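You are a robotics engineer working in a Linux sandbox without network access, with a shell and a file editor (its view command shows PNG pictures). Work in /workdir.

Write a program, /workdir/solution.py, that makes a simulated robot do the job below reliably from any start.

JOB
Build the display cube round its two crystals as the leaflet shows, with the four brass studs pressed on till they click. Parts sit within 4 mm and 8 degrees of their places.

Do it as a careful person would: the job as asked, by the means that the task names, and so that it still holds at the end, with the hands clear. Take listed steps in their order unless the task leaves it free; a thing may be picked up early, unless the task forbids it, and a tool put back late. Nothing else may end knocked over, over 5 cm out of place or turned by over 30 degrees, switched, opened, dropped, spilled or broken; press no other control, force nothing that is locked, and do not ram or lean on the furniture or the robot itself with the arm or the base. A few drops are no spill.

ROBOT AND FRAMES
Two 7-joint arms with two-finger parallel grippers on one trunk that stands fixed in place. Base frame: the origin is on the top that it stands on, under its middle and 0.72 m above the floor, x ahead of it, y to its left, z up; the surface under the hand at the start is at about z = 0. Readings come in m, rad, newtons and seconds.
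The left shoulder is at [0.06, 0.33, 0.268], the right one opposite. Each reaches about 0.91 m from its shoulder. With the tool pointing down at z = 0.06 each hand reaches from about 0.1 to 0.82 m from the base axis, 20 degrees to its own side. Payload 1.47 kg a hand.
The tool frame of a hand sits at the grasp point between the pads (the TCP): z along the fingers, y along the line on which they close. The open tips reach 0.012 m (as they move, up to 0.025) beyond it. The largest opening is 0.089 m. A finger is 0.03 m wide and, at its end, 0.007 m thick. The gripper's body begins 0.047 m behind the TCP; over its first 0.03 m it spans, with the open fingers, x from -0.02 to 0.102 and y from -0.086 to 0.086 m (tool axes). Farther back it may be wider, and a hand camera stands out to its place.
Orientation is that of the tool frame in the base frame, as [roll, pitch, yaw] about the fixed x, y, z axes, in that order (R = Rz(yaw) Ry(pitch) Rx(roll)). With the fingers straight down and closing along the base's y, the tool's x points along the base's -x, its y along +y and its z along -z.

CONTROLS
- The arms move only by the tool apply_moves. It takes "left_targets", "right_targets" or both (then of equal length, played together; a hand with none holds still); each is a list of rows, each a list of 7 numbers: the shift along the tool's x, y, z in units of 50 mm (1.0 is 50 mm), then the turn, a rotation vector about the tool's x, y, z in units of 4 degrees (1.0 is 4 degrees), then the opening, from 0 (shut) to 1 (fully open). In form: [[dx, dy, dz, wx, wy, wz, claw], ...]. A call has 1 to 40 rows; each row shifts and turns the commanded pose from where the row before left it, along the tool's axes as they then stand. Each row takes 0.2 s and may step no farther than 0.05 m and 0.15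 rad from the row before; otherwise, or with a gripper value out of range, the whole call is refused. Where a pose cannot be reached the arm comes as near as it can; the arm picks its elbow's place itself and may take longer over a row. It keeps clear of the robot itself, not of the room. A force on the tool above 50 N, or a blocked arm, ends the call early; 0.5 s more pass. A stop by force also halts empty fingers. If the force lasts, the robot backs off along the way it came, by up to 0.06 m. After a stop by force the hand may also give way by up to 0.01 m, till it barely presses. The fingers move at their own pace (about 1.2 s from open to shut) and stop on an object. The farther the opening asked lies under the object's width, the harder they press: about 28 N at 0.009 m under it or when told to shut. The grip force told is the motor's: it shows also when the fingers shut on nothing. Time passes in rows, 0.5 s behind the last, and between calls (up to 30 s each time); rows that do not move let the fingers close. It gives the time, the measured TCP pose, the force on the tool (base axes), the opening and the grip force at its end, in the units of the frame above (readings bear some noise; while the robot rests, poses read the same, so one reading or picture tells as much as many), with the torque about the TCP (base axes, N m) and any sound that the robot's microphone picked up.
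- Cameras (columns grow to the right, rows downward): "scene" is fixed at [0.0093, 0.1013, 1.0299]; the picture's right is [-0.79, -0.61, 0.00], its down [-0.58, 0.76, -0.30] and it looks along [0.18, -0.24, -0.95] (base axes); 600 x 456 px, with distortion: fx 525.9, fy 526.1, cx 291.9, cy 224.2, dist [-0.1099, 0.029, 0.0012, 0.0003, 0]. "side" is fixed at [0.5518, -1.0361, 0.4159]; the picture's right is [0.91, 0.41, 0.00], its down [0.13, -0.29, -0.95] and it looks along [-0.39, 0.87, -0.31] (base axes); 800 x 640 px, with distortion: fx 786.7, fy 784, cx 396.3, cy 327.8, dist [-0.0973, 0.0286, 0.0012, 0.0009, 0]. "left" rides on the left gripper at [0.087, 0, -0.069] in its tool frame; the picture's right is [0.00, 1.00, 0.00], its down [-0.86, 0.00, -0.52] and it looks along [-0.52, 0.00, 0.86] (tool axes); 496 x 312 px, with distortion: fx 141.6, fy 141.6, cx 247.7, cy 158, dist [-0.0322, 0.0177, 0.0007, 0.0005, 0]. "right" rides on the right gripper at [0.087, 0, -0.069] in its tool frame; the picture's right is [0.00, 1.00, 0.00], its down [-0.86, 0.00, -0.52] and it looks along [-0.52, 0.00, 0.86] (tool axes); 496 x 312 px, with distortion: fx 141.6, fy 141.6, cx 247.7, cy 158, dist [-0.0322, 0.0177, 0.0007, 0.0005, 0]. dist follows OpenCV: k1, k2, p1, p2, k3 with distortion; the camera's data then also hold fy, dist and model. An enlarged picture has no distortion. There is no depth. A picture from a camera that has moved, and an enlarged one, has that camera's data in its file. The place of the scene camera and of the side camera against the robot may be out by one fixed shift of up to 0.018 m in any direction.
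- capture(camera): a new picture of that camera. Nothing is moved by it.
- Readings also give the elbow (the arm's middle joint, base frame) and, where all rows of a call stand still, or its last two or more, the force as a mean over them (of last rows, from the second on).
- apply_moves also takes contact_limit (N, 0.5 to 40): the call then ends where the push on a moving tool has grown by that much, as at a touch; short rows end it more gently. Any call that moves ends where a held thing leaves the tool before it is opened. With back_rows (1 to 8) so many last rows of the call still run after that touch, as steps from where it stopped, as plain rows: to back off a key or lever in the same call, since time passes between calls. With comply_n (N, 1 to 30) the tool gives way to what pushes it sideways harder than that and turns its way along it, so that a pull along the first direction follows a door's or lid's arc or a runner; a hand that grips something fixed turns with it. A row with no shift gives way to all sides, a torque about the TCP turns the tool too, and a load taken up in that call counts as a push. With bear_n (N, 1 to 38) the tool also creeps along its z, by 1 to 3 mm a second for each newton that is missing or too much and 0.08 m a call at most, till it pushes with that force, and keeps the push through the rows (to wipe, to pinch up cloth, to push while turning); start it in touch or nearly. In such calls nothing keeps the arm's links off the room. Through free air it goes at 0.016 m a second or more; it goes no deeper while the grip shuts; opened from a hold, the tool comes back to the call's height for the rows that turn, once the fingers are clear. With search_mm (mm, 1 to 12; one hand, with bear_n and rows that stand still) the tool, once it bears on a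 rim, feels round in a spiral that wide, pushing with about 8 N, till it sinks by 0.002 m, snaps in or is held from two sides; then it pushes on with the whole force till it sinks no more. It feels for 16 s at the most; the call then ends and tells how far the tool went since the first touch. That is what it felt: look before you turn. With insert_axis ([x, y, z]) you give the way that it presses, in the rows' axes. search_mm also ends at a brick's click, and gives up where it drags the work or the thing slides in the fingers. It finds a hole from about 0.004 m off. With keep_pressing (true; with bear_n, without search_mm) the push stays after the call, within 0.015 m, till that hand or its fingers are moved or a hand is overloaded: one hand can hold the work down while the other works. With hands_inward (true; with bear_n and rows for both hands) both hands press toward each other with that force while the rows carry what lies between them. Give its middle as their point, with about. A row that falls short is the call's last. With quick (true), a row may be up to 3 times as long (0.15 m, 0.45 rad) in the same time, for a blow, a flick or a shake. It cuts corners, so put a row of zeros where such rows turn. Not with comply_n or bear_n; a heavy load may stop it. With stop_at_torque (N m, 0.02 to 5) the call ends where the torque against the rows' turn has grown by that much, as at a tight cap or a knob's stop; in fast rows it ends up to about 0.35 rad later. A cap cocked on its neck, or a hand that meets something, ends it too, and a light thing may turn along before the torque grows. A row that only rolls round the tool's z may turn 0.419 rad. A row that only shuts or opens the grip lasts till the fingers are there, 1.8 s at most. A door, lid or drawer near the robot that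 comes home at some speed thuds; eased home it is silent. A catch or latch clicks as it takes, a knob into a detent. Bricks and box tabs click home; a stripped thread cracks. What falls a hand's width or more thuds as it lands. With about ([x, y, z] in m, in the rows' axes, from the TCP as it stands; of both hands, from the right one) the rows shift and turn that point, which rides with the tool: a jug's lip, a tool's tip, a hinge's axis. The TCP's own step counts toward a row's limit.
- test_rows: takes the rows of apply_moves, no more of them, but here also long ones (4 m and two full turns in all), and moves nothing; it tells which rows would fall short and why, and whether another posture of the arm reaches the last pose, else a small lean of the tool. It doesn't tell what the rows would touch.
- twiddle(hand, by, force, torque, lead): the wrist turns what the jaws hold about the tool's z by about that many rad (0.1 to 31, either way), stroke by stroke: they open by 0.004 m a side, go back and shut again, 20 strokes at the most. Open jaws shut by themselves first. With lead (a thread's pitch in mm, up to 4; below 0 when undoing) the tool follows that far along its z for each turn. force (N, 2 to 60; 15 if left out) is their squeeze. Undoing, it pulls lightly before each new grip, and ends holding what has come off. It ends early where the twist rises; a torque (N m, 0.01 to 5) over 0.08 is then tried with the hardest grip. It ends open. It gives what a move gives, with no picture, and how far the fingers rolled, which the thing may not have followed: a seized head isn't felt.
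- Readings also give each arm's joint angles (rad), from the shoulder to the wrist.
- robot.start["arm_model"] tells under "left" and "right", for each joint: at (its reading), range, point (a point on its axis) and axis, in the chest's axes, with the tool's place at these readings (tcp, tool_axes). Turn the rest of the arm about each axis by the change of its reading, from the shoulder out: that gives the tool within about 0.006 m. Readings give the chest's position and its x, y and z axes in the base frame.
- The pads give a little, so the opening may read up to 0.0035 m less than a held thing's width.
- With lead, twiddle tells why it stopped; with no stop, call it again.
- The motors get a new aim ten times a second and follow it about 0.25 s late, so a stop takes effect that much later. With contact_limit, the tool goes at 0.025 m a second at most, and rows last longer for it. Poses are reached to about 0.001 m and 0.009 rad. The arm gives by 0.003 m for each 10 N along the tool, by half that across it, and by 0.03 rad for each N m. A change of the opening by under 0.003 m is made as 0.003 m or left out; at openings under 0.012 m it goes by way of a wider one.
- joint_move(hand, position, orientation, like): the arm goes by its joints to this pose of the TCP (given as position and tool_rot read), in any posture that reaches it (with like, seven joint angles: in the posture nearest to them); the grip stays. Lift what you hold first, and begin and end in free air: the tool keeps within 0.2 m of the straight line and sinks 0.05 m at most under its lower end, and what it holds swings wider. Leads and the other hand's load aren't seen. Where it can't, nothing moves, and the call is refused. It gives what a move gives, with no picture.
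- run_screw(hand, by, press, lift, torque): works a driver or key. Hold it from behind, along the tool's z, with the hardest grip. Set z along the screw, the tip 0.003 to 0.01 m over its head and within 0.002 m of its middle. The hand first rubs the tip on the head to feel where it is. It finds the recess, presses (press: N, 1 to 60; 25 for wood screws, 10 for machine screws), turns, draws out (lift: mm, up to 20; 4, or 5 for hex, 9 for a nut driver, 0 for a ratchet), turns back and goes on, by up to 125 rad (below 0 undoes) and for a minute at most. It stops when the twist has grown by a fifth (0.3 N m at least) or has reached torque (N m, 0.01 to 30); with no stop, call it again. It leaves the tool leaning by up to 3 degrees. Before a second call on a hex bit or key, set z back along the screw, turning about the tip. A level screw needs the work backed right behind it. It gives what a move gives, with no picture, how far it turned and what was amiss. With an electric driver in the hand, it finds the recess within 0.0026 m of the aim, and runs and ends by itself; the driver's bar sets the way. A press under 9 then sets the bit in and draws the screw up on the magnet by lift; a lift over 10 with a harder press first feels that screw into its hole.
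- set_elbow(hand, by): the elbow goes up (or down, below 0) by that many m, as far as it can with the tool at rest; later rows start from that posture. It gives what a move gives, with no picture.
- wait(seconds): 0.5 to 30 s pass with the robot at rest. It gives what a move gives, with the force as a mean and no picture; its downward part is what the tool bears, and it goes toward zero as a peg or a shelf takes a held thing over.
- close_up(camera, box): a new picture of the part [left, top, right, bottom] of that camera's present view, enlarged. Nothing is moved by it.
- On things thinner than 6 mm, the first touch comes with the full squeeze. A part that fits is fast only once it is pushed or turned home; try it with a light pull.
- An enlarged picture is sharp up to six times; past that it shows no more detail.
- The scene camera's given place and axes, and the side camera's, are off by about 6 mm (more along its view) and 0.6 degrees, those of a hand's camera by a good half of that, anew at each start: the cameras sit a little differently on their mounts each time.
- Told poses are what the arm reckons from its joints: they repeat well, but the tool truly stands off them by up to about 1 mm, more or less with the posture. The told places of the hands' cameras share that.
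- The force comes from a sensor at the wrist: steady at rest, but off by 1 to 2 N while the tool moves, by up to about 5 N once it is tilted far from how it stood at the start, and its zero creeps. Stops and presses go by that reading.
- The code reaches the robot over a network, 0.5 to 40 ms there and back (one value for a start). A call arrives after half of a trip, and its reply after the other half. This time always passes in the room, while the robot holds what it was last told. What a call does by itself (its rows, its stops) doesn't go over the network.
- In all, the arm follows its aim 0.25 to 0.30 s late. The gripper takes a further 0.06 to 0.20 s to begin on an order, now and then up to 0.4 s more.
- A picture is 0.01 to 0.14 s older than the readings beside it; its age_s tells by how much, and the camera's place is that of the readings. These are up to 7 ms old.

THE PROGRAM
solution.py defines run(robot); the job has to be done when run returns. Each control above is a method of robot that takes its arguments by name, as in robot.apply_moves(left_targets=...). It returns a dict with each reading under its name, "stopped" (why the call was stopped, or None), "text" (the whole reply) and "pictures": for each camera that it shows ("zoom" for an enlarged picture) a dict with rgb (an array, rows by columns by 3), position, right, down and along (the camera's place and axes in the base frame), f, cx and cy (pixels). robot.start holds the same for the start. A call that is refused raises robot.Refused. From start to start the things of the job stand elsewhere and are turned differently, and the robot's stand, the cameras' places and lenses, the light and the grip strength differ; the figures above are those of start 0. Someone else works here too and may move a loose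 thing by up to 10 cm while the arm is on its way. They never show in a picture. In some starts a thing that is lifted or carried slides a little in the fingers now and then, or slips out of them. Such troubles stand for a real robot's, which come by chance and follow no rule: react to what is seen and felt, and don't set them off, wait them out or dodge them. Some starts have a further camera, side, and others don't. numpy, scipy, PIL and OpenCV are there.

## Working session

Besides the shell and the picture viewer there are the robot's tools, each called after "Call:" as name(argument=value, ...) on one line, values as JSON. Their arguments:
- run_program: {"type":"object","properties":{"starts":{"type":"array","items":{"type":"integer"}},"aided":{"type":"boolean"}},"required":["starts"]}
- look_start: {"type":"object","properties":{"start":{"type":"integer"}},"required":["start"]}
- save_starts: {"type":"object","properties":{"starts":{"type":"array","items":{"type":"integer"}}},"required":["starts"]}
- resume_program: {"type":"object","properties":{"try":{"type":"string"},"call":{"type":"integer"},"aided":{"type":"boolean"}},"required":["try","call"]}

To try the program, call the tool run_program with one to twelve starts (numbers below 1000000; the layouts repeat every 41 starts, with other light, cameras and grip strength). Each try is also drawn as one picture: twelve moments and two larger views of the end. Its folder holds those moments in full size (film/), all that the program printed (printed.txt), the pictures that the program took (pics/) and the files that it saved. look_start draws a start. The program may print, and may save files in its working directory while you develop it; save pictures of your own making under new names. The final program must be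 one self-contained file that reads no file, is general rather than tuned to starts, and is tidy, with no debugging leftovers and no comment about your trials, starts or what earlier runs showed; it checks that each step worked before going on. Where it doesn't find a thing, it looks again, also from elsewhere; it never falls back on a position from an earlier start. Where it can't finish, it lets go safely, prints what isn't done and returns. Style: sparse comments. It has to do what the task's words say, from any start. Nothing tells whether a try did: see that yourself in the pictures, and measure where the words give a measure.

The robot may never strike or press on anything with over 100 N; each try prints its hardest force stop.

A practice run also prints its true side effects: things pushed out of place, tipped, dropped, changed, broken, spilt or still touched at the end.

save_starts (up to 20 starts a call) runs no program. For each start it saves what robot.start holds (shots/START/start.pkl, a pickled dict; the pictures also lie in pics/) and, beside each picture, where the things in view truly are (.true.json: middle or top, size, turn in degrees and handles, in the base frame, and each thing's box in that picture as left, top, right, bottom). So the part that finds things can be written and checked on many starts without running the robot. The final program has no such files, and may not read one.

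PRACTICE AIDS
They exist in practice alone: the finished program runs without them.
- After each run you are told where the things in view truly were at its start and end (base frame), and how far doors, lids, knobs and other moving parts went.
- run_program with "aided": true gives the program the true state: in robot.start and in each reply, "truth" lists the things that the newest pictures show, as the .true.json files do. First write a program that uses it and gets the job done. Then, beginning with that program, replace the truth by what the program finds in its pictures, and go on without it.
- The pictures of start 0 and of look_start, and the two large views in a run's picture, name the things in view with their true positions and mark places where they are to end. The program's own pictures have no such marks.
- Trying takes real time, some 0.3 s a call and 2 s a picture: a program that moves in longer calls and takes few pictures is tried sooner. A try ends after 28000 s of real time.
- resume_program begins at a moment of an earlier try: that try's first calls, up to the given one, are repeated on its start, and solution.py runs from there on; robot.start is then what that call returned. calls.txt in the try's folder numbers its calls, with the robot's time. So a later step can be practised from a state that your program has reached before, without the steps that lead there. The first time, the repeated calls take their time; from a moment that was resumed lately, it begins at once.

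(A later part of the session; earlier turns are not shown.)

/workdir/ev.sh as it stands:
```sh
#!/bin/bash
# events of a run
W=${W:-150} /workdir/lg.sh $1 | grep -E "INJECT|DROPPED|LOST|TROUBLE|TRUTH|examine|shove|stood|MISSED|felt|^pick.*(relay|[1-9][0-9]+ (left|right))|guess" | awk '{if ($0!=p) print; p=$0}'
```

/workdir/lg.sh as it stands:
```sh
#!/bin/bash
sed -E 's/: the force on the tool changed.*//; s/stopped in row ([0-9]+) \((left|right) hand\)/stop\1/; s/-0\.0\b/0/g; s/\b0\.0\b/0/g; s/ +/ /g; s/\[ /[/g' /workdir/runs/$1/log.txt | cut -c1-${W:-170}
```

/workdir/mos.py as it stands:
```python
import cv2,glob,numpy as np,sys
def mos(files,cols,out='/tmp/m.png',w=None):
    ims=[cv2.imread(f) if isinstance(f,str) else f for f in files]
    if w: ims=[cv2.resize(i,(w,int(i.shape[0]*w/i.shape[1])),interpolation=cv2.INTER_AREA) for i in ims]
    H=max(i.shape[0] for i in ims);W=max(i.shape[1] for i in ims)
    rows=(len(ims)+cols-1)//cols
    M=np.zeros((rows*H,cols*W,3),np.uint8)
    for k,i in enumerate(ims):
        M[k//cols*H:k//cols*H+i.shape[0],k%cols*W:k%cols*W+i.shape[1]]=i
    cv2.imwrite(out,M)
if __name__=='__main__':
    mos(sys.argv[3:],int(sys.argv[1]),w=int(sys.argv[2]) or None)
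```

Call:
run_program(starts=[2,5,8,14,20,28], aided=true)

```text
start 2: the program ran to its end; ended at 168 s after 125 calls; force stops 0; side effects: none; picture: runs/047_start2/film.png
truly, at the start (base frame, m): cube plinth middle [0.314, -0.094, 0.02], turned -88.0 degrees; tall crystal middle [0.444, 0.029, 0.035], turned 174.0 degrees; squat crystal middle [0.428, -0.202, 0.022], turned 88.0 degrees; mirror pane middle [0.419, 0.167, 0.066], turned -94.0 degrees; side pane middle [0.272, 0.219, 0.065], turned -94.0 degrees; side pane middle [0.266, 0.139, 0.065], turned -94.0 degrees; chrome clip middle [0.289, -0.228, 0.015], turned -150.0 degrees; chrome clip middle [0.286, -0.313, 0.015], turned -169.0 degrees; chrome clip middle [0.173, -0.099, 0.015], turned -174.0 degrees; chrome clip middle [0.268, -0.431, 0.015], turned -39.0 degrees; top pane middle [0.419, -0.372, 0.014], turned 88.0 degrees; brass stud middle [0.102, -0.06, 0.008], turned -44.0 degrees; brass stud middle [0.022, -0.217, 0.008], turned 159.0 degrees; brass stud middle [0.066, -0.12, 0.008], turned -167.0 degrees; brass stud middle [0.223, -0.249, 0.008], turned -24.0 degrees; display cube leaflet middle [0.596, -0.1, 0.133], turned -90.0 degrees
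truly, at the end (base frame, m): cube plinth middle [0.314, -0.094, 0.02], turned -88.0 degrees; tall crystal middle [0.306, -0.062, 0.053], turned 116.0 degrees; squat crystal middle [0.339, -0.144, 0.036], turned 82.0 degrees; mirror pane middle [0.419, 0.167, 0.066], turned -94.0 degrees; side pane middle [0.272, 0.219, 0.065], turned -94.0 degrees; side pane middle [0.266, 0.139, 0.065], turned -94.0 degrees; chrome clip middle [0.289, -0.228, 0.015], turned -150.0 degrees; chrome clip middle [0.286, -0.313, 0.015], turned -169.0 degrees; chrome clip middle [0.173, -0.099, 0.015], turned -174.0 degrees; chrome clip middle [0.268, -0.431, 0.015], turned -39.0 degrees; top pane middle [0.419, -0.372, 0.014], turned 88.0 degrees; brass stud middle [0.102, -0.06, 0.008], turned -44.0 degrees; brass stud middle [0.022, -0.217, 0.008], turned 159.0 degrees; brass stud middle [0.066, -0.12, 0.008], turned -167.0 degrees; brass stud middle [0.223, -0.249, 0.008], turned -24.0 degrees
stopped: no hand can take the squat crystal
not done: squat crystal, mirror, side pane, side pane, clip, clip, clip, clip, top pane, stud, stud, stud, stud

start 5: the program ran to its end; ended at 234 s after 164 calls; force stops 0; side effects: none; picture: runs/047_start5/film.png
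truly, at the start (base frame, m): cube plinth middle [0.312, 0.212, 0.02], turned -90.0 degrees; tall crystal middle [0.089, 0.151, 0.035], turned -127.0 degrees; squat crystal middle [0.437, 0.278, 0.022], turned -115.0 degrees; mirror pane middle [0.381, 0.443, 0.066], turned -103.0 degrees; side pane middle [0.244, 0.516, 0.065], turned -103.0 degrees; side pane middle [0.226, 0.438, 0.065], turned -103.0 degrees; chrome clip middle [0.304, 0.067, 0.015], turned -100.0 degrees; chrome clip middle [0.424, 0.222, 0.015], turned -7.0 degrees; chrome clip middle [0.256, 0.072, 0.015], turned -38.0 degrees; chrome clip middle [0.089, -0.178, 0.015], turned -126.0 degrees; top pane middle [0.364, -0.081, 0.014], turned 107.0 degrees; brass stud middle [0.138, -0.109, 0.008], turned 41.0 degrees; brass stud middle [0.176, 0.125, 0.008], turned 27.0 degrees; brass stud middle [0.205, 0.035, 0.008], turned 30.0 degrees; brass stud middle [0.371, 0.085, 0.008], turned 97.0 degrees; display cube leaflet middle [0.584, 0.176, 0.133], turned -91.0 degrees
truly, at the end (base frame, m): cube plinth middle [0.312, 0.212, 0.02], turned -90.0 degrees; tall crystal middle [0.303, 0.242, 0.053], turned -99.0 degrees; squat crystal middle [0.339, 0.161, 0.039], turned -139.0 degrees; mirror pane middle [0.381, 0.443, 0.066], turned -103.0 degrees; side pane middle [0.244, 0.516, 0.065], turned -103.0 degrees; side pane middle [0.226, 0.438, 0.065], turned -103.0 degrees; chrome clip middle [0.304, 0.067, 0.015], turned -100.0 degrees; chrome clip middle [0.424, 0.222, 0.015], turned -7.0 degrees; chrome clip middle [0.256, 0.072, 0.015], turned -38.0 degrees; chrome clip middle [0.089, -0.178, 0.015], turned -126.0 degrees; top pane middle [0.364, -0.081, 0.014], turned 107.0 degrees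; brass stud middle [0.138, -0.109, 0.008], turned 41.0 degrees; brass stud middle [0.176, 0.125, 0.008], turned 27.0 degrees; brass stud middle [0.205, 0.035, 0.008], turned 30.0 degrees; brass stud middle [0.371, 0.085, 0.008], turned 97.0 degrees; short branch middle [0.232, -0.652, 0.037], turned -90.0 degrees
stopped: no hand can take the squat crystal
not done: squat crystal, mirror, side pane, side pane, clip, clip, clip, clip, top pane, stud, stud, stud, stud

start 8: the program ran to its end; ended at 456 s after 305 calls; force stops 0; side effects: none; picture: runs/047_start8/film.png
truly, at the start (base frame, m): cube plinth middle [0.284, -0.089, 0.02], turned 178.0 degrees; tall crystal middle [0.443, -0.042, 0.035], turned -73.0 degrees; squat crystal middle [0.168, 0.076, 0.022], turned -18.0 degrees; mirror pane middle [0.446, 0.113, 0.066], turned -90.0 degrees; side pane middle [0.297, 0.154, 0.065], turned -90.0 degrees; side pane middle [0.296, 0.074, 0.065], turned -90.0 degrees; chrome clip middle [0.395, -0.193, 0.015], turned -146.0 degrees; chrome clip middle [0.113, -0.13, 0.015], turned 93.0 degrees; chrome clip middle [0.212, -0.231, 0.015], turned -127.0 degrees; chrome clip middle [0.26, -0.197, 0.015], turned 116.0 degrees; top pane middle [0.386, -0.365, 0.014], turned -89.0 degrees; brass stud middle [0.113, -0.448, 0.008], turned -137.0 degrees; brass stud middle [0.209, -0.319, 0.008], turned 87.0 degrees; brass stud middle [0.195, -0.52, 0.008], turned 64.0 degrees; brass stud middle [0.295, -0.349, 0.008], turned -139.0 degrees; display cube leaflet middle [0.596, -0.1, 0.133], turned -90.0 degrees
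truly, at the end (base frame, m): cube plinth middle [0.284, -0.089, 0.02], turned 178.0 degrees; tall crystal middle [0.315, -0.082, 0.053], turned -44.0 degrees; squat crystal middle [0.253, -0.079, 0.04], turned 10.0 degrees; mirror pane middle [0.281, -0.145, 0.074], turned 178.0 degrees; side pane middle [0.205, -0.085, 0.073], turned -2.0 degrees; side pane middle [0.361, -0.092, 0.073], turned 178.0 degrees; chrome clip middle [0.363, -0.06, 0.133], turned 178.0 degrees; chrome clip middle [0.113, -0.13, 0.015], turned 93.0 degrees; chrome clip middle [0.251, -0.119, 0.025], turned 33.0 degrees; chrome clip middle [0.26, -0.197, 0.015], turned 116.0 degrees; top pane middle [0.386, -0.365, 0.014], turned -89.0 degrees; brass stud middle [0.113, -0.448, 0.008], turned -137.0 degrees; brass stud middle [0.209, -0.319, 0.008], turned 87.0 degrees; brass stud middle [0.195, -0.52, 0.008], turned 64.0 degrees; brass stud middle [0.295, -0.349, 0.008], turned -139.0 degrees
stopped: no hand can take the clip
not done: clip, clip, clip, top pane, stud, stud, stud, stud

start 14: the program ran to its end; ended at 175 s after 139 calls; force stops 0; side effects: none; picture: runs/047_start14/film.png
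truly, at the start (base frame, m): cube plinth middle [0.286, 0.078, 0.02], turned -89.0 degrees; tall crystal middle [0.369, -0.192, 0.035], turned 77.0 degrees; squat crystal middle [0.424, 0.147, 0.022], turned 124.0 degrees; mirror pane middle [0.391, 0.331, 0.066], turned -100.0 degrees; side pane middle [0.25, 0.396, 0.065], turned -100.0 degrees; side pane middle [0.237, 0.317, 0.065], turned -100.0 degrees; chrome clip middle [0.218, -0.291, 0.015], turned -65.0 degrees; chrome clip middle [0.195, -0.132, 0.015], turned 158.0 degrees; chrome clip middle [-0.005, -0.106, 0.015], turned 111.0 degrees; chrome clip middle [0.26, -0.212, 0.015], turned 66.0 degrees; top pane middle [0.423, -0.347, 0.014], turned -176.0 degrees; brass stud middle [0.19, -0.063, 0.008], turned -116.0 degrees; brass stud middle [0.187, 0.04, 0.008], turned 129.0 degrees; brass stud middle [0.394, -0.007, 0.008], turned -56.0 degrees; brass stud middle [0.14, -0.106, 0.008], turned 127.0 degrees; display cube leaflet middle [0.59, 0.015, 0.133], turned -90.0 degrees
truly, at the end (base frame, m): cube plinth middle [0.286, 0.078, 0.02], turned -89.0 degrees; tall crystal middle [0.278, 0.109, 0.053], turned 77.0 degrees; squat crystal middle [0.315, 0.033, 0.04], turned 33.0 degrees; mirror pane middle [0.391, 0.331, 0.066], turned -100.0 degrees; side pane middle [0.25, 0.396, 0.065], turned -100.0 degrees; side pane middle [0.237, 0.317, 0.065], turned -100.0 degrees; chrome clip middle [0.218, -0.291, 0.015], turned -65.0 degrees; chrome clip middle [0.195, -0.132, 0.015], turned 158.0 degrees; chrome clip middle [-0.005, -0.106, 0.015], turned 111.0 degrees; chrome clip middle [0.26, -0.212, 0.015], turned 66.0 degrees; top pane middle [0.423, -0.347, 0.014], turned -176.0 degrees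; brass stud middle [0.19, -0.063, 0.008], turned -116.0 degrees; brass stud middle [0.187, 0.04, 0.008], turned 129.0 degrees; brass stud middle [0.394, -0.007, 0.008], turned -56.0 degrees; brass stud middle [0.14, -0.106, 0.008], turned 127.0 degrees; short branch middle [0.232, -0.718, 0.037], turned 90.0 degrees
stopped: no hand can take the squat crystal
not done: squat crystal, mirror, side pane, side pane, clip, clip, clip, clip, top pane, stud, stud, stud, stud

start 20: the program ran to its end; ended at 1337 s after 874 calls; force stops 0; side effects: none; picture: runs/047_start20/film.png
truly, at the start (base frame, m): cube plinth middle [0.334, -0.09, 0.02], turned -93.0 degrees; tall crystal middle [0.223, -0.116, 0.035], turned 14.0 degrees; squat crystal middle [0.448, -0.16, 0.022], turned -132.0 degrees; mirror pane middle [0.317, 0.163, 0.066], turned -90.0 degrees; side pane middle [0.166, 0.203, 0.065], turned -90.0 degrees; side pane middle [0.167, 0.123, 0.065], turned -90.0 degrees; chrome clip middle [0.178, -0.261, 0.015], turned -37.0 degrees; chrome clip middle [0.219, -0.433, 0.015], turned -74.0 degrees; chrome clip middle [0.201, -0.325, 0.015], turned -46.0 degrees; chrome clip middle [0.504, -0.42, 0.015], turned -60.0 degrees; top pane middle [0.346, -0.316, 0.014], turned 17.0 degrees; brass stud middle [0.162, -0.41, 0.008], turned 16.0 degrees; brass stud middle [0.186, -0.37, 0.008], turned -78.0 degrees; brass stud middle [0.182, -0.084, 0.008], turned -90.0 degrees; brass stud middle [0.361, -0.505, 0.008], turned -67.0 degrees; short branch middle [0.232, -0.868, 0.037], turned 90.0 degrees
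truly, at the end (base frame, m): cube plinth middle [0.334, -0.09, 0.02], turned -93.0 degrees; tall crystal middle [0.327, -0.058, 0.053], turned 102.0 degrees; squat crystal middle [0.324, -0.121, 0.04], turned -44.0 degrees; mirror pane middle [0.39, -0.092, 0.074], turned -93.0 degrees; side pane middle [0.33, -0.168, 0.073], turned 87.0 degrees; side pane middle [0.338, -0.012, 0.073], turned -93.0 degrees; chrome clip middle [0.369, -0.013, 0.133], turned -92.0 degrees; chrome clip middle [0.299, -0.166, 0.133], turned -93.0 degrees; chrome clip middle [0.362, -0.169, 0.133], turned -93.0 degrees; chrome clip middle [0.306, -0.01, 0.133], turned 87.0 degrees; top pane middle [0.333, -0.091, 0.148], turned 87.0 degrees; brass stud middle [0.299, -0.166, 0.147], turned -17.0 degrees; brass stud middle [0.362, -0.169, 0.147], turned -109.0 degrees; brass stud middle [0.306, -0.01, 0.147], turned 47.0 degrees; brass stud middle [0.369, -0.013, 0.147], turned 22.0 degrees
the cube is built

start 28: the program ran to its end; ended at 921 s after 658 calls; force stops 0; side effects: none; picture: runs/047_start28/film.png
truly, at the start (base frame, m): cube plinth middle [0.184, 0.062, 0.02], turned -67.0 degrees; tall crystal middle [0.452, 0.155, 0.035], turned 146.0 degrees; squat crystal middle [0.328, 0.143, 0.022], turned 63.0 degrees; mirror pane middle [0.414, 0.351, 0.066], turned -110.0 degrees; side pane middle [0.287, 0.44, 0.065], turned -110.0 degrees; side pane middle [0.259, 0.365, 0.065], turned -110.0 degrees; chrome clip middle [0.367, 0.07, 0.015], turned 11.0 degrees; chrome clip middle [0.186, -0.099, 0.015], turned 73.0 degrees; chrome clip middle [0.265, -0.206, 0.015], turned -103.0 degrees; chrome clip middle [0.171, -0.203, 0.015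], turned 5.0 degrees; top pane middle [0.394, -0.235, 0.014], turned -78.0 degrees; brass stud middle [0.366, -0.042, 0.008], turned -32.0 degrees; brass stud middle [0.116, -0.182, 0.008], turned -87.0 degrees; brass stud middle [0.422, 0.102, 0.008], turned -44.0 degrees; brass stud middle [0.255, -0.145, 0.008], turned -139.0 degrees; display cube leaflet middle [0.596, 0.1, 0.133], turned -90.0 degrees
truly, at the end (base frame, m): cube plinth middle [0.184, 0.062, 0.02], turned -67.0 degrees; tall crystal middle [0.164, 0.086, 0.053], turned 138.0 degrees; squat crystal middle [0.188, 0.029, 0.04], turned 85.0 degrees; mirror pane middle [0.235, 0.083, 0.074], turned 113.0 degrees; side pane middle [0.214, -0.01, 0.073], turned 113.0 degrees; side pane middle [0.153, 0.134, 0.073], turned -67.0 degrees; chrome clip middle [0.183, 0.147, 0.133], turned 112.0 degrees; chrome clip middle [0.124, 0.122, 0.133], turned 113.0 degrees; chrome clip middle [0.244, 0.002, 0.133], turned -67.0 degrees; chrome clip middle [0.184, -0.022, 0.133], turned -67.0 degrees; top pane middle [0.184, 0.062, 0.148], turned -67.0 degrees; brass stud middle [0.124, 0.122, 0.147], turned -41.0 degrees; brass stud middle [0.184, -0.022, 0.147], turned -1.0 degrees; brass stud middle [0.183, 0.147, 0.147], turned -52.0 degrees; brass stud middle [0.244, 0.002, 0.147], turned -116.0 degrees; short branch middle [0.232, -0.668, 0.037], turned 90.0 degrees
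the cube is built
```

```bash
cd /workdir && for s in 2 5 14 8; do echo == $s; W=170 ./ev.sh 047_start$s | head -14; done; echo; for d in runs/02[3-9]_* runs/03[0-4]_*; do [ -f $d/log.txt ] && ! grep -q INJECT $d/log.txt && grep -H DROPPED $d/log.txt | cut -c1-120; done; python3 mos.py 4 400 $(for s in 2 5 14 8; do ls runs/047_start$s/*examine*.jpg | tail -2; done)
```

```text
== 2
INJECT 0.56
 DROPPED squat crystal [363.4 -148.6 110.0 | -180.0 -0.2 117.6] None
LOST the squat crystal is not where it was
 TRUTH squat crystal [((0.339, -0.144, 0.036), 74)]
 examine squat crystal [(0, 0.12), (73, 0.15), (90, 0.13), (131, 0.1), (180, 0.05)] [343.0 -142.2 0 | 0 0 -7.2] TRUE[-3.7 -2.3 16.5] t74
 guess 0.66 0 [335.5 -141.4 18.0 | 0 0 0] TRUE[3.5 -2.6 -3.5] t74
 examine squat crystal [(0, 0.32), (73, 0.5), (90, 0.39), (131, 0.26), (180, 0.16)] [335.2 -141.6 18.0 | 0 0 -8.1] TRUE[4.1 -1.9 -1.5] t74
 self.shove(trouble.part)
 File "solution.py", line 2217, in shove
== 5
INJECT 0.96
 DROPPED squat crystal [303.4 179.1 119.2 | 180.0 0.1 89.8] None
LOST the squat crystal is not where it was
 TRUTH squat crystal [((0.339, 0.161, 0.039), 131)]
 examine squat crystal [(0, 0), (73, 0.05), (90, 0.04), (131, 0.07), (180, 0.07)] [307.4 191.6 18.0 | 0 0 -90.1] TRUE[30.5 31.7 -0.3] t131
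 guess 0.59 0 [339.9 167.8 18.0 | 0 0 0] TRUE[-0.9 -6.8 -0.5] t131
 examine squat crystal [(0, 0.19), (73, 0.2), (90, 0.24), (131, 0.57), (180, 0.16)] [341.8 159.7 18.0 | 0 0 165.1] TRUE[3.1 -0.5 -1.1] t131
 self.shove(trouble.part)
 File "solution.py", line 2217, in shove
== 14
INJECT 0.77
 DROPPED squat crystal [279.1 48.6 146.3 | -179.9 0.2 -89.7] None
LOST the squat crystal is not where it was
 TRUTH squat crystal [((0.315, 0.033, 0.04), 180)]
 examine squat crystal [(0, 0.03), (73, 0.06), (90, 0.05), (131, 0.13), (180, 0.09)] [288.8 40.0 18.0 | 0 0 91.0] TRUE[-7.5 -26. -0.1] t180
 guess 0.29 0 [315.5 31.4 18.0 | 0 0 0] TRUE[-0.5 1.6 0.5] t180
 examine squat crystal [(0, 0.26), (73, 0.22), (90, 0.2), (131, 0.2), (180, 0.64)] [315.3 32.0 18.0 | 0 0 0] TRUE[-0.3 1. 0.7] t180
 self.shove(trouble.part)
 File "solution.py", line 2217, in shove
== 8
 felt [0.0197 0.0194] 0.2 TRUE[-0.2 -3.2 -0.8] t0
INJECT 0.95
 DROPPED clip [354.8 -123.8 216.3 | -179.8 11.3 -91.5] None
LOST the clip is not where it was
 TRUTH clip [((0.113, -0.13, 0.015), 0), ((0.251, -0.119, 0.025), 90), ((0.26, -0.197, 0.015), 0), ((0.363, -0.06, 0.133), 0)]
 examine clip [(0, 0.1), (90, 0.12), (90, 0.11)] [349.8 -117.7 118.0 | 0 0 167.6] TRUE[-0.5 -59.2 8.4] t0
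 guess 0.33 90 [245.1 -122.5 18.0 | 0 0 -146.5] TRUE[-6.9 0.4 0.4] t90
 examine clip [(0, 0.25), (90, 0.41), (90, 0.17)] [244.9 -122.5 18.0 | 0 0 -145.3] TRUE[-7. 0.6 0.4] t90
 self.shove(trouble.part)
 File "solution.py", line 2217, in shove

runs/023_start7/log.txt:  DROPPED squat crystal [303.1 67.5 80.3 | -179.7 0.1 90.1] None
runs/025_start2/log.txt:  DROPPED side pane [271.6 219.4 174.5 | 179.9 0.2 175.0] stopped in row 7 (right hand): the hel
runs/025_start7/log.txt:  DROPPED squat crystal [421.8 169.3 97.3 | -180.0 -0.2 -0.1] stopped in row 5 (right hand): the
runs/027_start17/log.txt:  DROPPED clip [438.9 411.4 92.5 | 180.0 20.0 30.1] stopped (left hand): the held thing left th
runs/027_start24/log.txt:  DROPPED stud [445.9 279.9 74.1 | -180.0 28.3 -114.9] stopped in row 5 (left hand): the held t
runs/027_start28/log.txt:  DROPPED clip [419.3 176.0 88.4 | 179.9 0.0 -149.1] stopped in row 6 (left hand): the held thi
runs/027_start28/log.txt:  DROPPED clip [182.1 -23.0 160.7 | -179.9 0.1 -157.2] None
runs/028_start53/log.txt:  DROPPED side pane [314.6 334.3 354.6 | -165.5 26.7 52.6] stopped (left hand): the held thing 
runs/028_start59/log.txt:  DROPPED clip [291.5 75.8 117.2 | -179.5 0.6 78.7] stopped (left hand): the held thing left th
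runs/028_start62/log.txt:  DROPPED squat crystal [392.3 -104.0 97.6 | -180.0 0.1 -60.1] stopped in row 6 (left hand): th
runs/028_start62/log.txt:  DROPPED clip [291.9 -281.6 89.9 | -179.9 11.6 58.6] stopped in row 5 (left hand): the held th
runs/029_start62/log.txt:  DROPPED tall crystal [190.9 -128.5 126.3 | -179.9 -0.1 161.1] stopped in row 2 (left hand): t
runs/029_start71/log.txt:  DROPPED clip [199.9 -278.1 83.2 | 179.8 20.2 77.2] stopped in row 6 (left hand): the held thi
runs/029_start71/log.txt:  DROPPED top pane [428.7 -180.1 191.6 | -179.9 -1.0 -55.9] stopped (left hand): the held thing
runs/029_start77/log.txt:  DROPPED clip [408.6 157.0 88.8 | 180.0 11.5 1.0] stopped in row 6 (left hand): the held thing
runs/031_start116/log.txt:  DROPPED clip [444.9 -280.8 88.4 | -179.9 0.1 89.3] stopped in row 6 (right hand): the held t
runs/031_start119/log.txt:  DROPPED clip [-7.9 -232.6 174.4 | -155.4 15.9 129.0] stopped (left hand): the held thing lef
runs/031_start120/log.txt:  DROPPED stud [436.8 16.9 90.2 | -180.0 11.5 -60.0] stopped in row 5 (right hand): the held t
runs/032_start125/log.txt:  DROPPED stud [195.1 -101.6 166.5 | -180.0 11.5 55.6] stopped (left hand): the held thing lef
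runs/033_start141/log.txt:  DROPPED squat crystal [444.4 419.5 99.6 | -179.9 -11.5 0.0] stopped in row 6 (left hand): th
runs/033_start144/log.txt:  DROPPED clip [271.9 -405.7 83.1 | -179.8 28.8 -50.1] stopped in row 5 (right hand): the held
runs/033_start144/log.txt:  DROPPED stud [448.6 -326.1 135.4 | -138.1 -43.9 61.0] stopped (right hand): the held thing l
runs/033_start144/log.txt:  DROPPED stud [397.8 -261.2 125.0 | 165.3 -21.9 -89.3] stopped (right hand): the held thing l
runs/034_start148/log.txt:  DROPPED side pane [307.6 118.6 257.0 | -179.9 0.2 -67.4] stopped (right hand): the held thin
runs/034_start158/log.txt:  DROPPED top pane [404.9 -378.6 90.2 | -180.0 0.1 -17.8] stopped in row 6 (right hand): the h
runs/034_start158/log.txt:  DROPPED top pane [406.3 -378.8 85.9 | -179.9 0.0 -17.3] stopped in row 6 (right hand): the h
```

View /tmp/m.png

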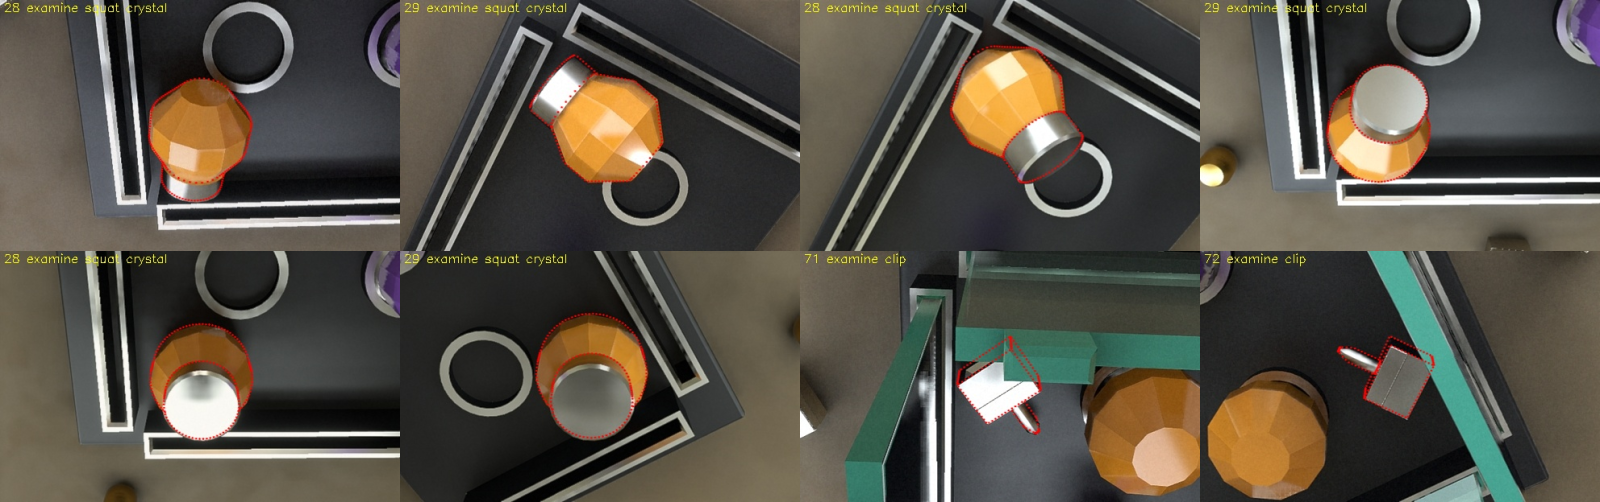

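```bash
cd /workdir && ls && cat final.sh && cat src/dbg.py | head -80 && wc -l src/*.py final_a.py
```

```text
big.py
big2.py
build.sh
carve.pkl
dev.py
ed.py
ev.sh
ex.py
ex2.py
ex3.py
fb.py
final.sh
final_a.py
fr.py
hp.py
ld.py
ld2.py
lg.sh
lib.py
lint.py
lk.py
ly.py
ly10.py
ly11.py
ly12.py
ly2.py
ly3.py
ly4.py
ly5.py
ly6.py
ly7.py
ly8.py
ly9.py
mc.py
mc1.txt
meas.py
mos.py
moved.py
ms.py
o_base.txt
o_even.txt
o_new.txt
o_odd.txt
o_syn.txt
off.py
off2.py
pics
pr.py
pr2.py
pr3.py
pr4.py
pr5.py
rf.py
rf2.py
rk.py
runs
sh1.py
sh2.py
shots
slides.py
sm.py
sm2.py
solution.py
src
src_bak1
src_bak2
src_bak3
src_bak4
src_bak5
start0
syn.py
syn2.py
syn3.py
syn4.py
syn5.py
tt.py
v1.py
w11.py
w17.py
w17b.py
w35.py
why.py
#!/bin/bash
cd /workdir; cat src/a_kin.py $(LC_ALL=C ls src/[b-k]*_*.py) | grep -v '# DEBUG$' > ${1:-solution.py}

np.set_printoptions(precision=4,suppress=True,linewidth=170)  # DEBUG
def log(*a):  # DEBUG
    with open('log.txt','a') as f: print(*a,file=f)  # DEBUG
TRUTH=[[]]  # DEBUG
class Spy:  # DEBUG
    def __init__(s,robot): s.robot=robot; s.note(robot.start)  # DEBUG
    def note(s,r):  # DEBUG
        th=r.get('truth',[]); th=[t for v in th.values() for t in v] if isinstance(th,dict) else th  # DEBUG
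        TRUTH[0]=th+[dict(o,old=1) for o in TRUTH[0] if not any(t['name']==o['name'] and norm(vec(*t['centre'])-o['centre'])<.012 for t in th)][:40]; return r  # DEBUG
    def __getattr__(s,n): return getattr(s.robot,n)  # DEBUG
    def close_up(s,**k): return s.note(s.robot.close_up(**k))  # DEBUG
    def capture(s,**k): return s.note(s.robot.capture(**k))  # DEBUG
def tell(robot,name):  # DEBUG
    th=[t for c in ('scene','left','right') for t in robot.capture(camera=c).get('truth',[]) if t['name']==TN.get(name,name)]  # DEBUG
    log('  TRUTH',name,sorted({(tuple(t['centre']),t['tilt']) for t in th}))  # DEBUG
TN={'plinth':'cube plinth','mirror':'mirror pane','clip':'chrome clip','stud':'brass stud','rack':'pane holder'}  # DEBUG
def terr(kind,pose):  # DEBUG
    c=put(pose,[0,0,kind.height/2 if kind.name!='plinth' else .02]); T=[t for t in TRUTH[0] if t['name']==TN.get(kind.name,kind.name)]  # DEBUG
    if not T: return ''  # DEBUG
    t=min(T,key=lambda t:norm(t['centre']-c)); return '%s%s t%d'%('OLD' if 'old' in t else 'TRUE',np.round((t['centre']-c)@pose[:3,:3]*1e3,1),t['tilt'])  # DEBUG
def mm(T): return '[%.1f %.1f %.1f | %.1f %.1f %.1f]'%(*(T[:3,3]*1e3),*np.degrees(Rotation.from_matrix(T[:3,:3]).as_euler('xyz')))  # DEBUG
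SNAP=[0]  # DEBUG
MISHAP={'side pane':(.5,0),'squat crystal':(.5,.2),'clip':(.12,.3),'stud':(.12,.3),'top pane':(.3,.2)}  # DEBUG
CUT=99  # DEBUG
DOOM=[None,None]  # DEBUG
def doom(robot,place):  # DEBUG
    DOOM[1]=DOOM[1] or np.random.default_rng(int(robot.start['pictures']['scene']['rgb'].sum())+len(MISHAP)); r=DOOM[1].uniform(size=3); p,lift=MISHAP.get(place.kind.name,(0,0))  # DEBUG
    DOOM[0]=None if r[0]>p else 0 if r[1]<lift else .15+.85*r[2]  # DEBUG
def mishap(job,arm,path):  # DEBUG
    if arm.load and arm.load.part.kind is not LYING and DOOM[0] is not None and (DOOM[0]==0)==(path is None):  # DEBUG
        f,DOOM[0]=DOOM[0],None  # DEBUG
        if path: u=f*(len(path)-1); k=int(u); arm.swing(path[:k+1]+[path[k]+(u-k)*(path[k+1]-path[k])],job.space(arm,.006))  # DEBUG
        else: arm.glide(moved(arm.aim,.025*UP*(not arm.load.part.kind.upright_pane)))  # DEBUG
        log('INJECT',round(f,2)); arm.grip(arm.gap+.006); arm.grip(0); job.confirm_hold(arm)  # DEBUG
def snap(name,view,*items):  # DEBUG
    import pickle  # DEBUG
    im=view.rgb[...,::-1].copy()  # DEBUG
    for shape,pose in items:  # DEBUG
        for p in shape.shown(view,pose)[1]: cv2.circle(im,tuple(int(x) for x in p*16),10,(0,0,255),-1,cv2.LINE_AA,4)  # DEBUG
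    SNAP[0]+=1; cv2.putText(im,'%d %s'%(SNAP[0],name),(4,14),0,.5,(0,255,255),1); cv2.imwrite('s%03d_%s.jpg'%(SNAP[0],name.replace(' ','_')),im)  # DEBUG
    d={k:v for k,v in view.__dict__.items() if k not in('cache','arm')}; d['mount']=view.arm.mount.copy() if view.arm else None; d['hand']=view.arm.name if view.arm else None; d['poses']=[p for _,p in items]  # DEBUG
    pickle.dump(d,open('s%03d.pkl'%SNAP[0],'wb'))  # DEBUG
def keep(name,looks):  # DEBUG
    import pickle  # DEBUG
    pickle.dump([({k:v for k,v in l.view.__dict__.items() if k not in('cache','arm')},l.view.arm and l.view.arm.name,l.table) for l in looks],open(name+'.pkl','wb'))  # DEBUG
   204 src/a_kin.py
   237 src/b_plan.py
   168 src/c_arm.py
   277 src/d_view.py
    46 src/dbg.py
   185 src/e_parts.py
   256 src/f_world.py
   210 src/g_see.py
   110 src/h_move.py
   322 src/hh_find.py
   564 src/i_job.py
    33 src/old_stub.py
    49 src/t1.py
    22 src/t10.py
    22 src/t11.py
    18 src/t2.py
    44 src/t3.py
    21 src/t4.py
     7 src/t5.py
    16 src/t6.py
    29 src/t7.py
    29 src/t8.py
    34 src/t9.py
    25 src/thead.py
  2326 final_a.py
  5254 total
```

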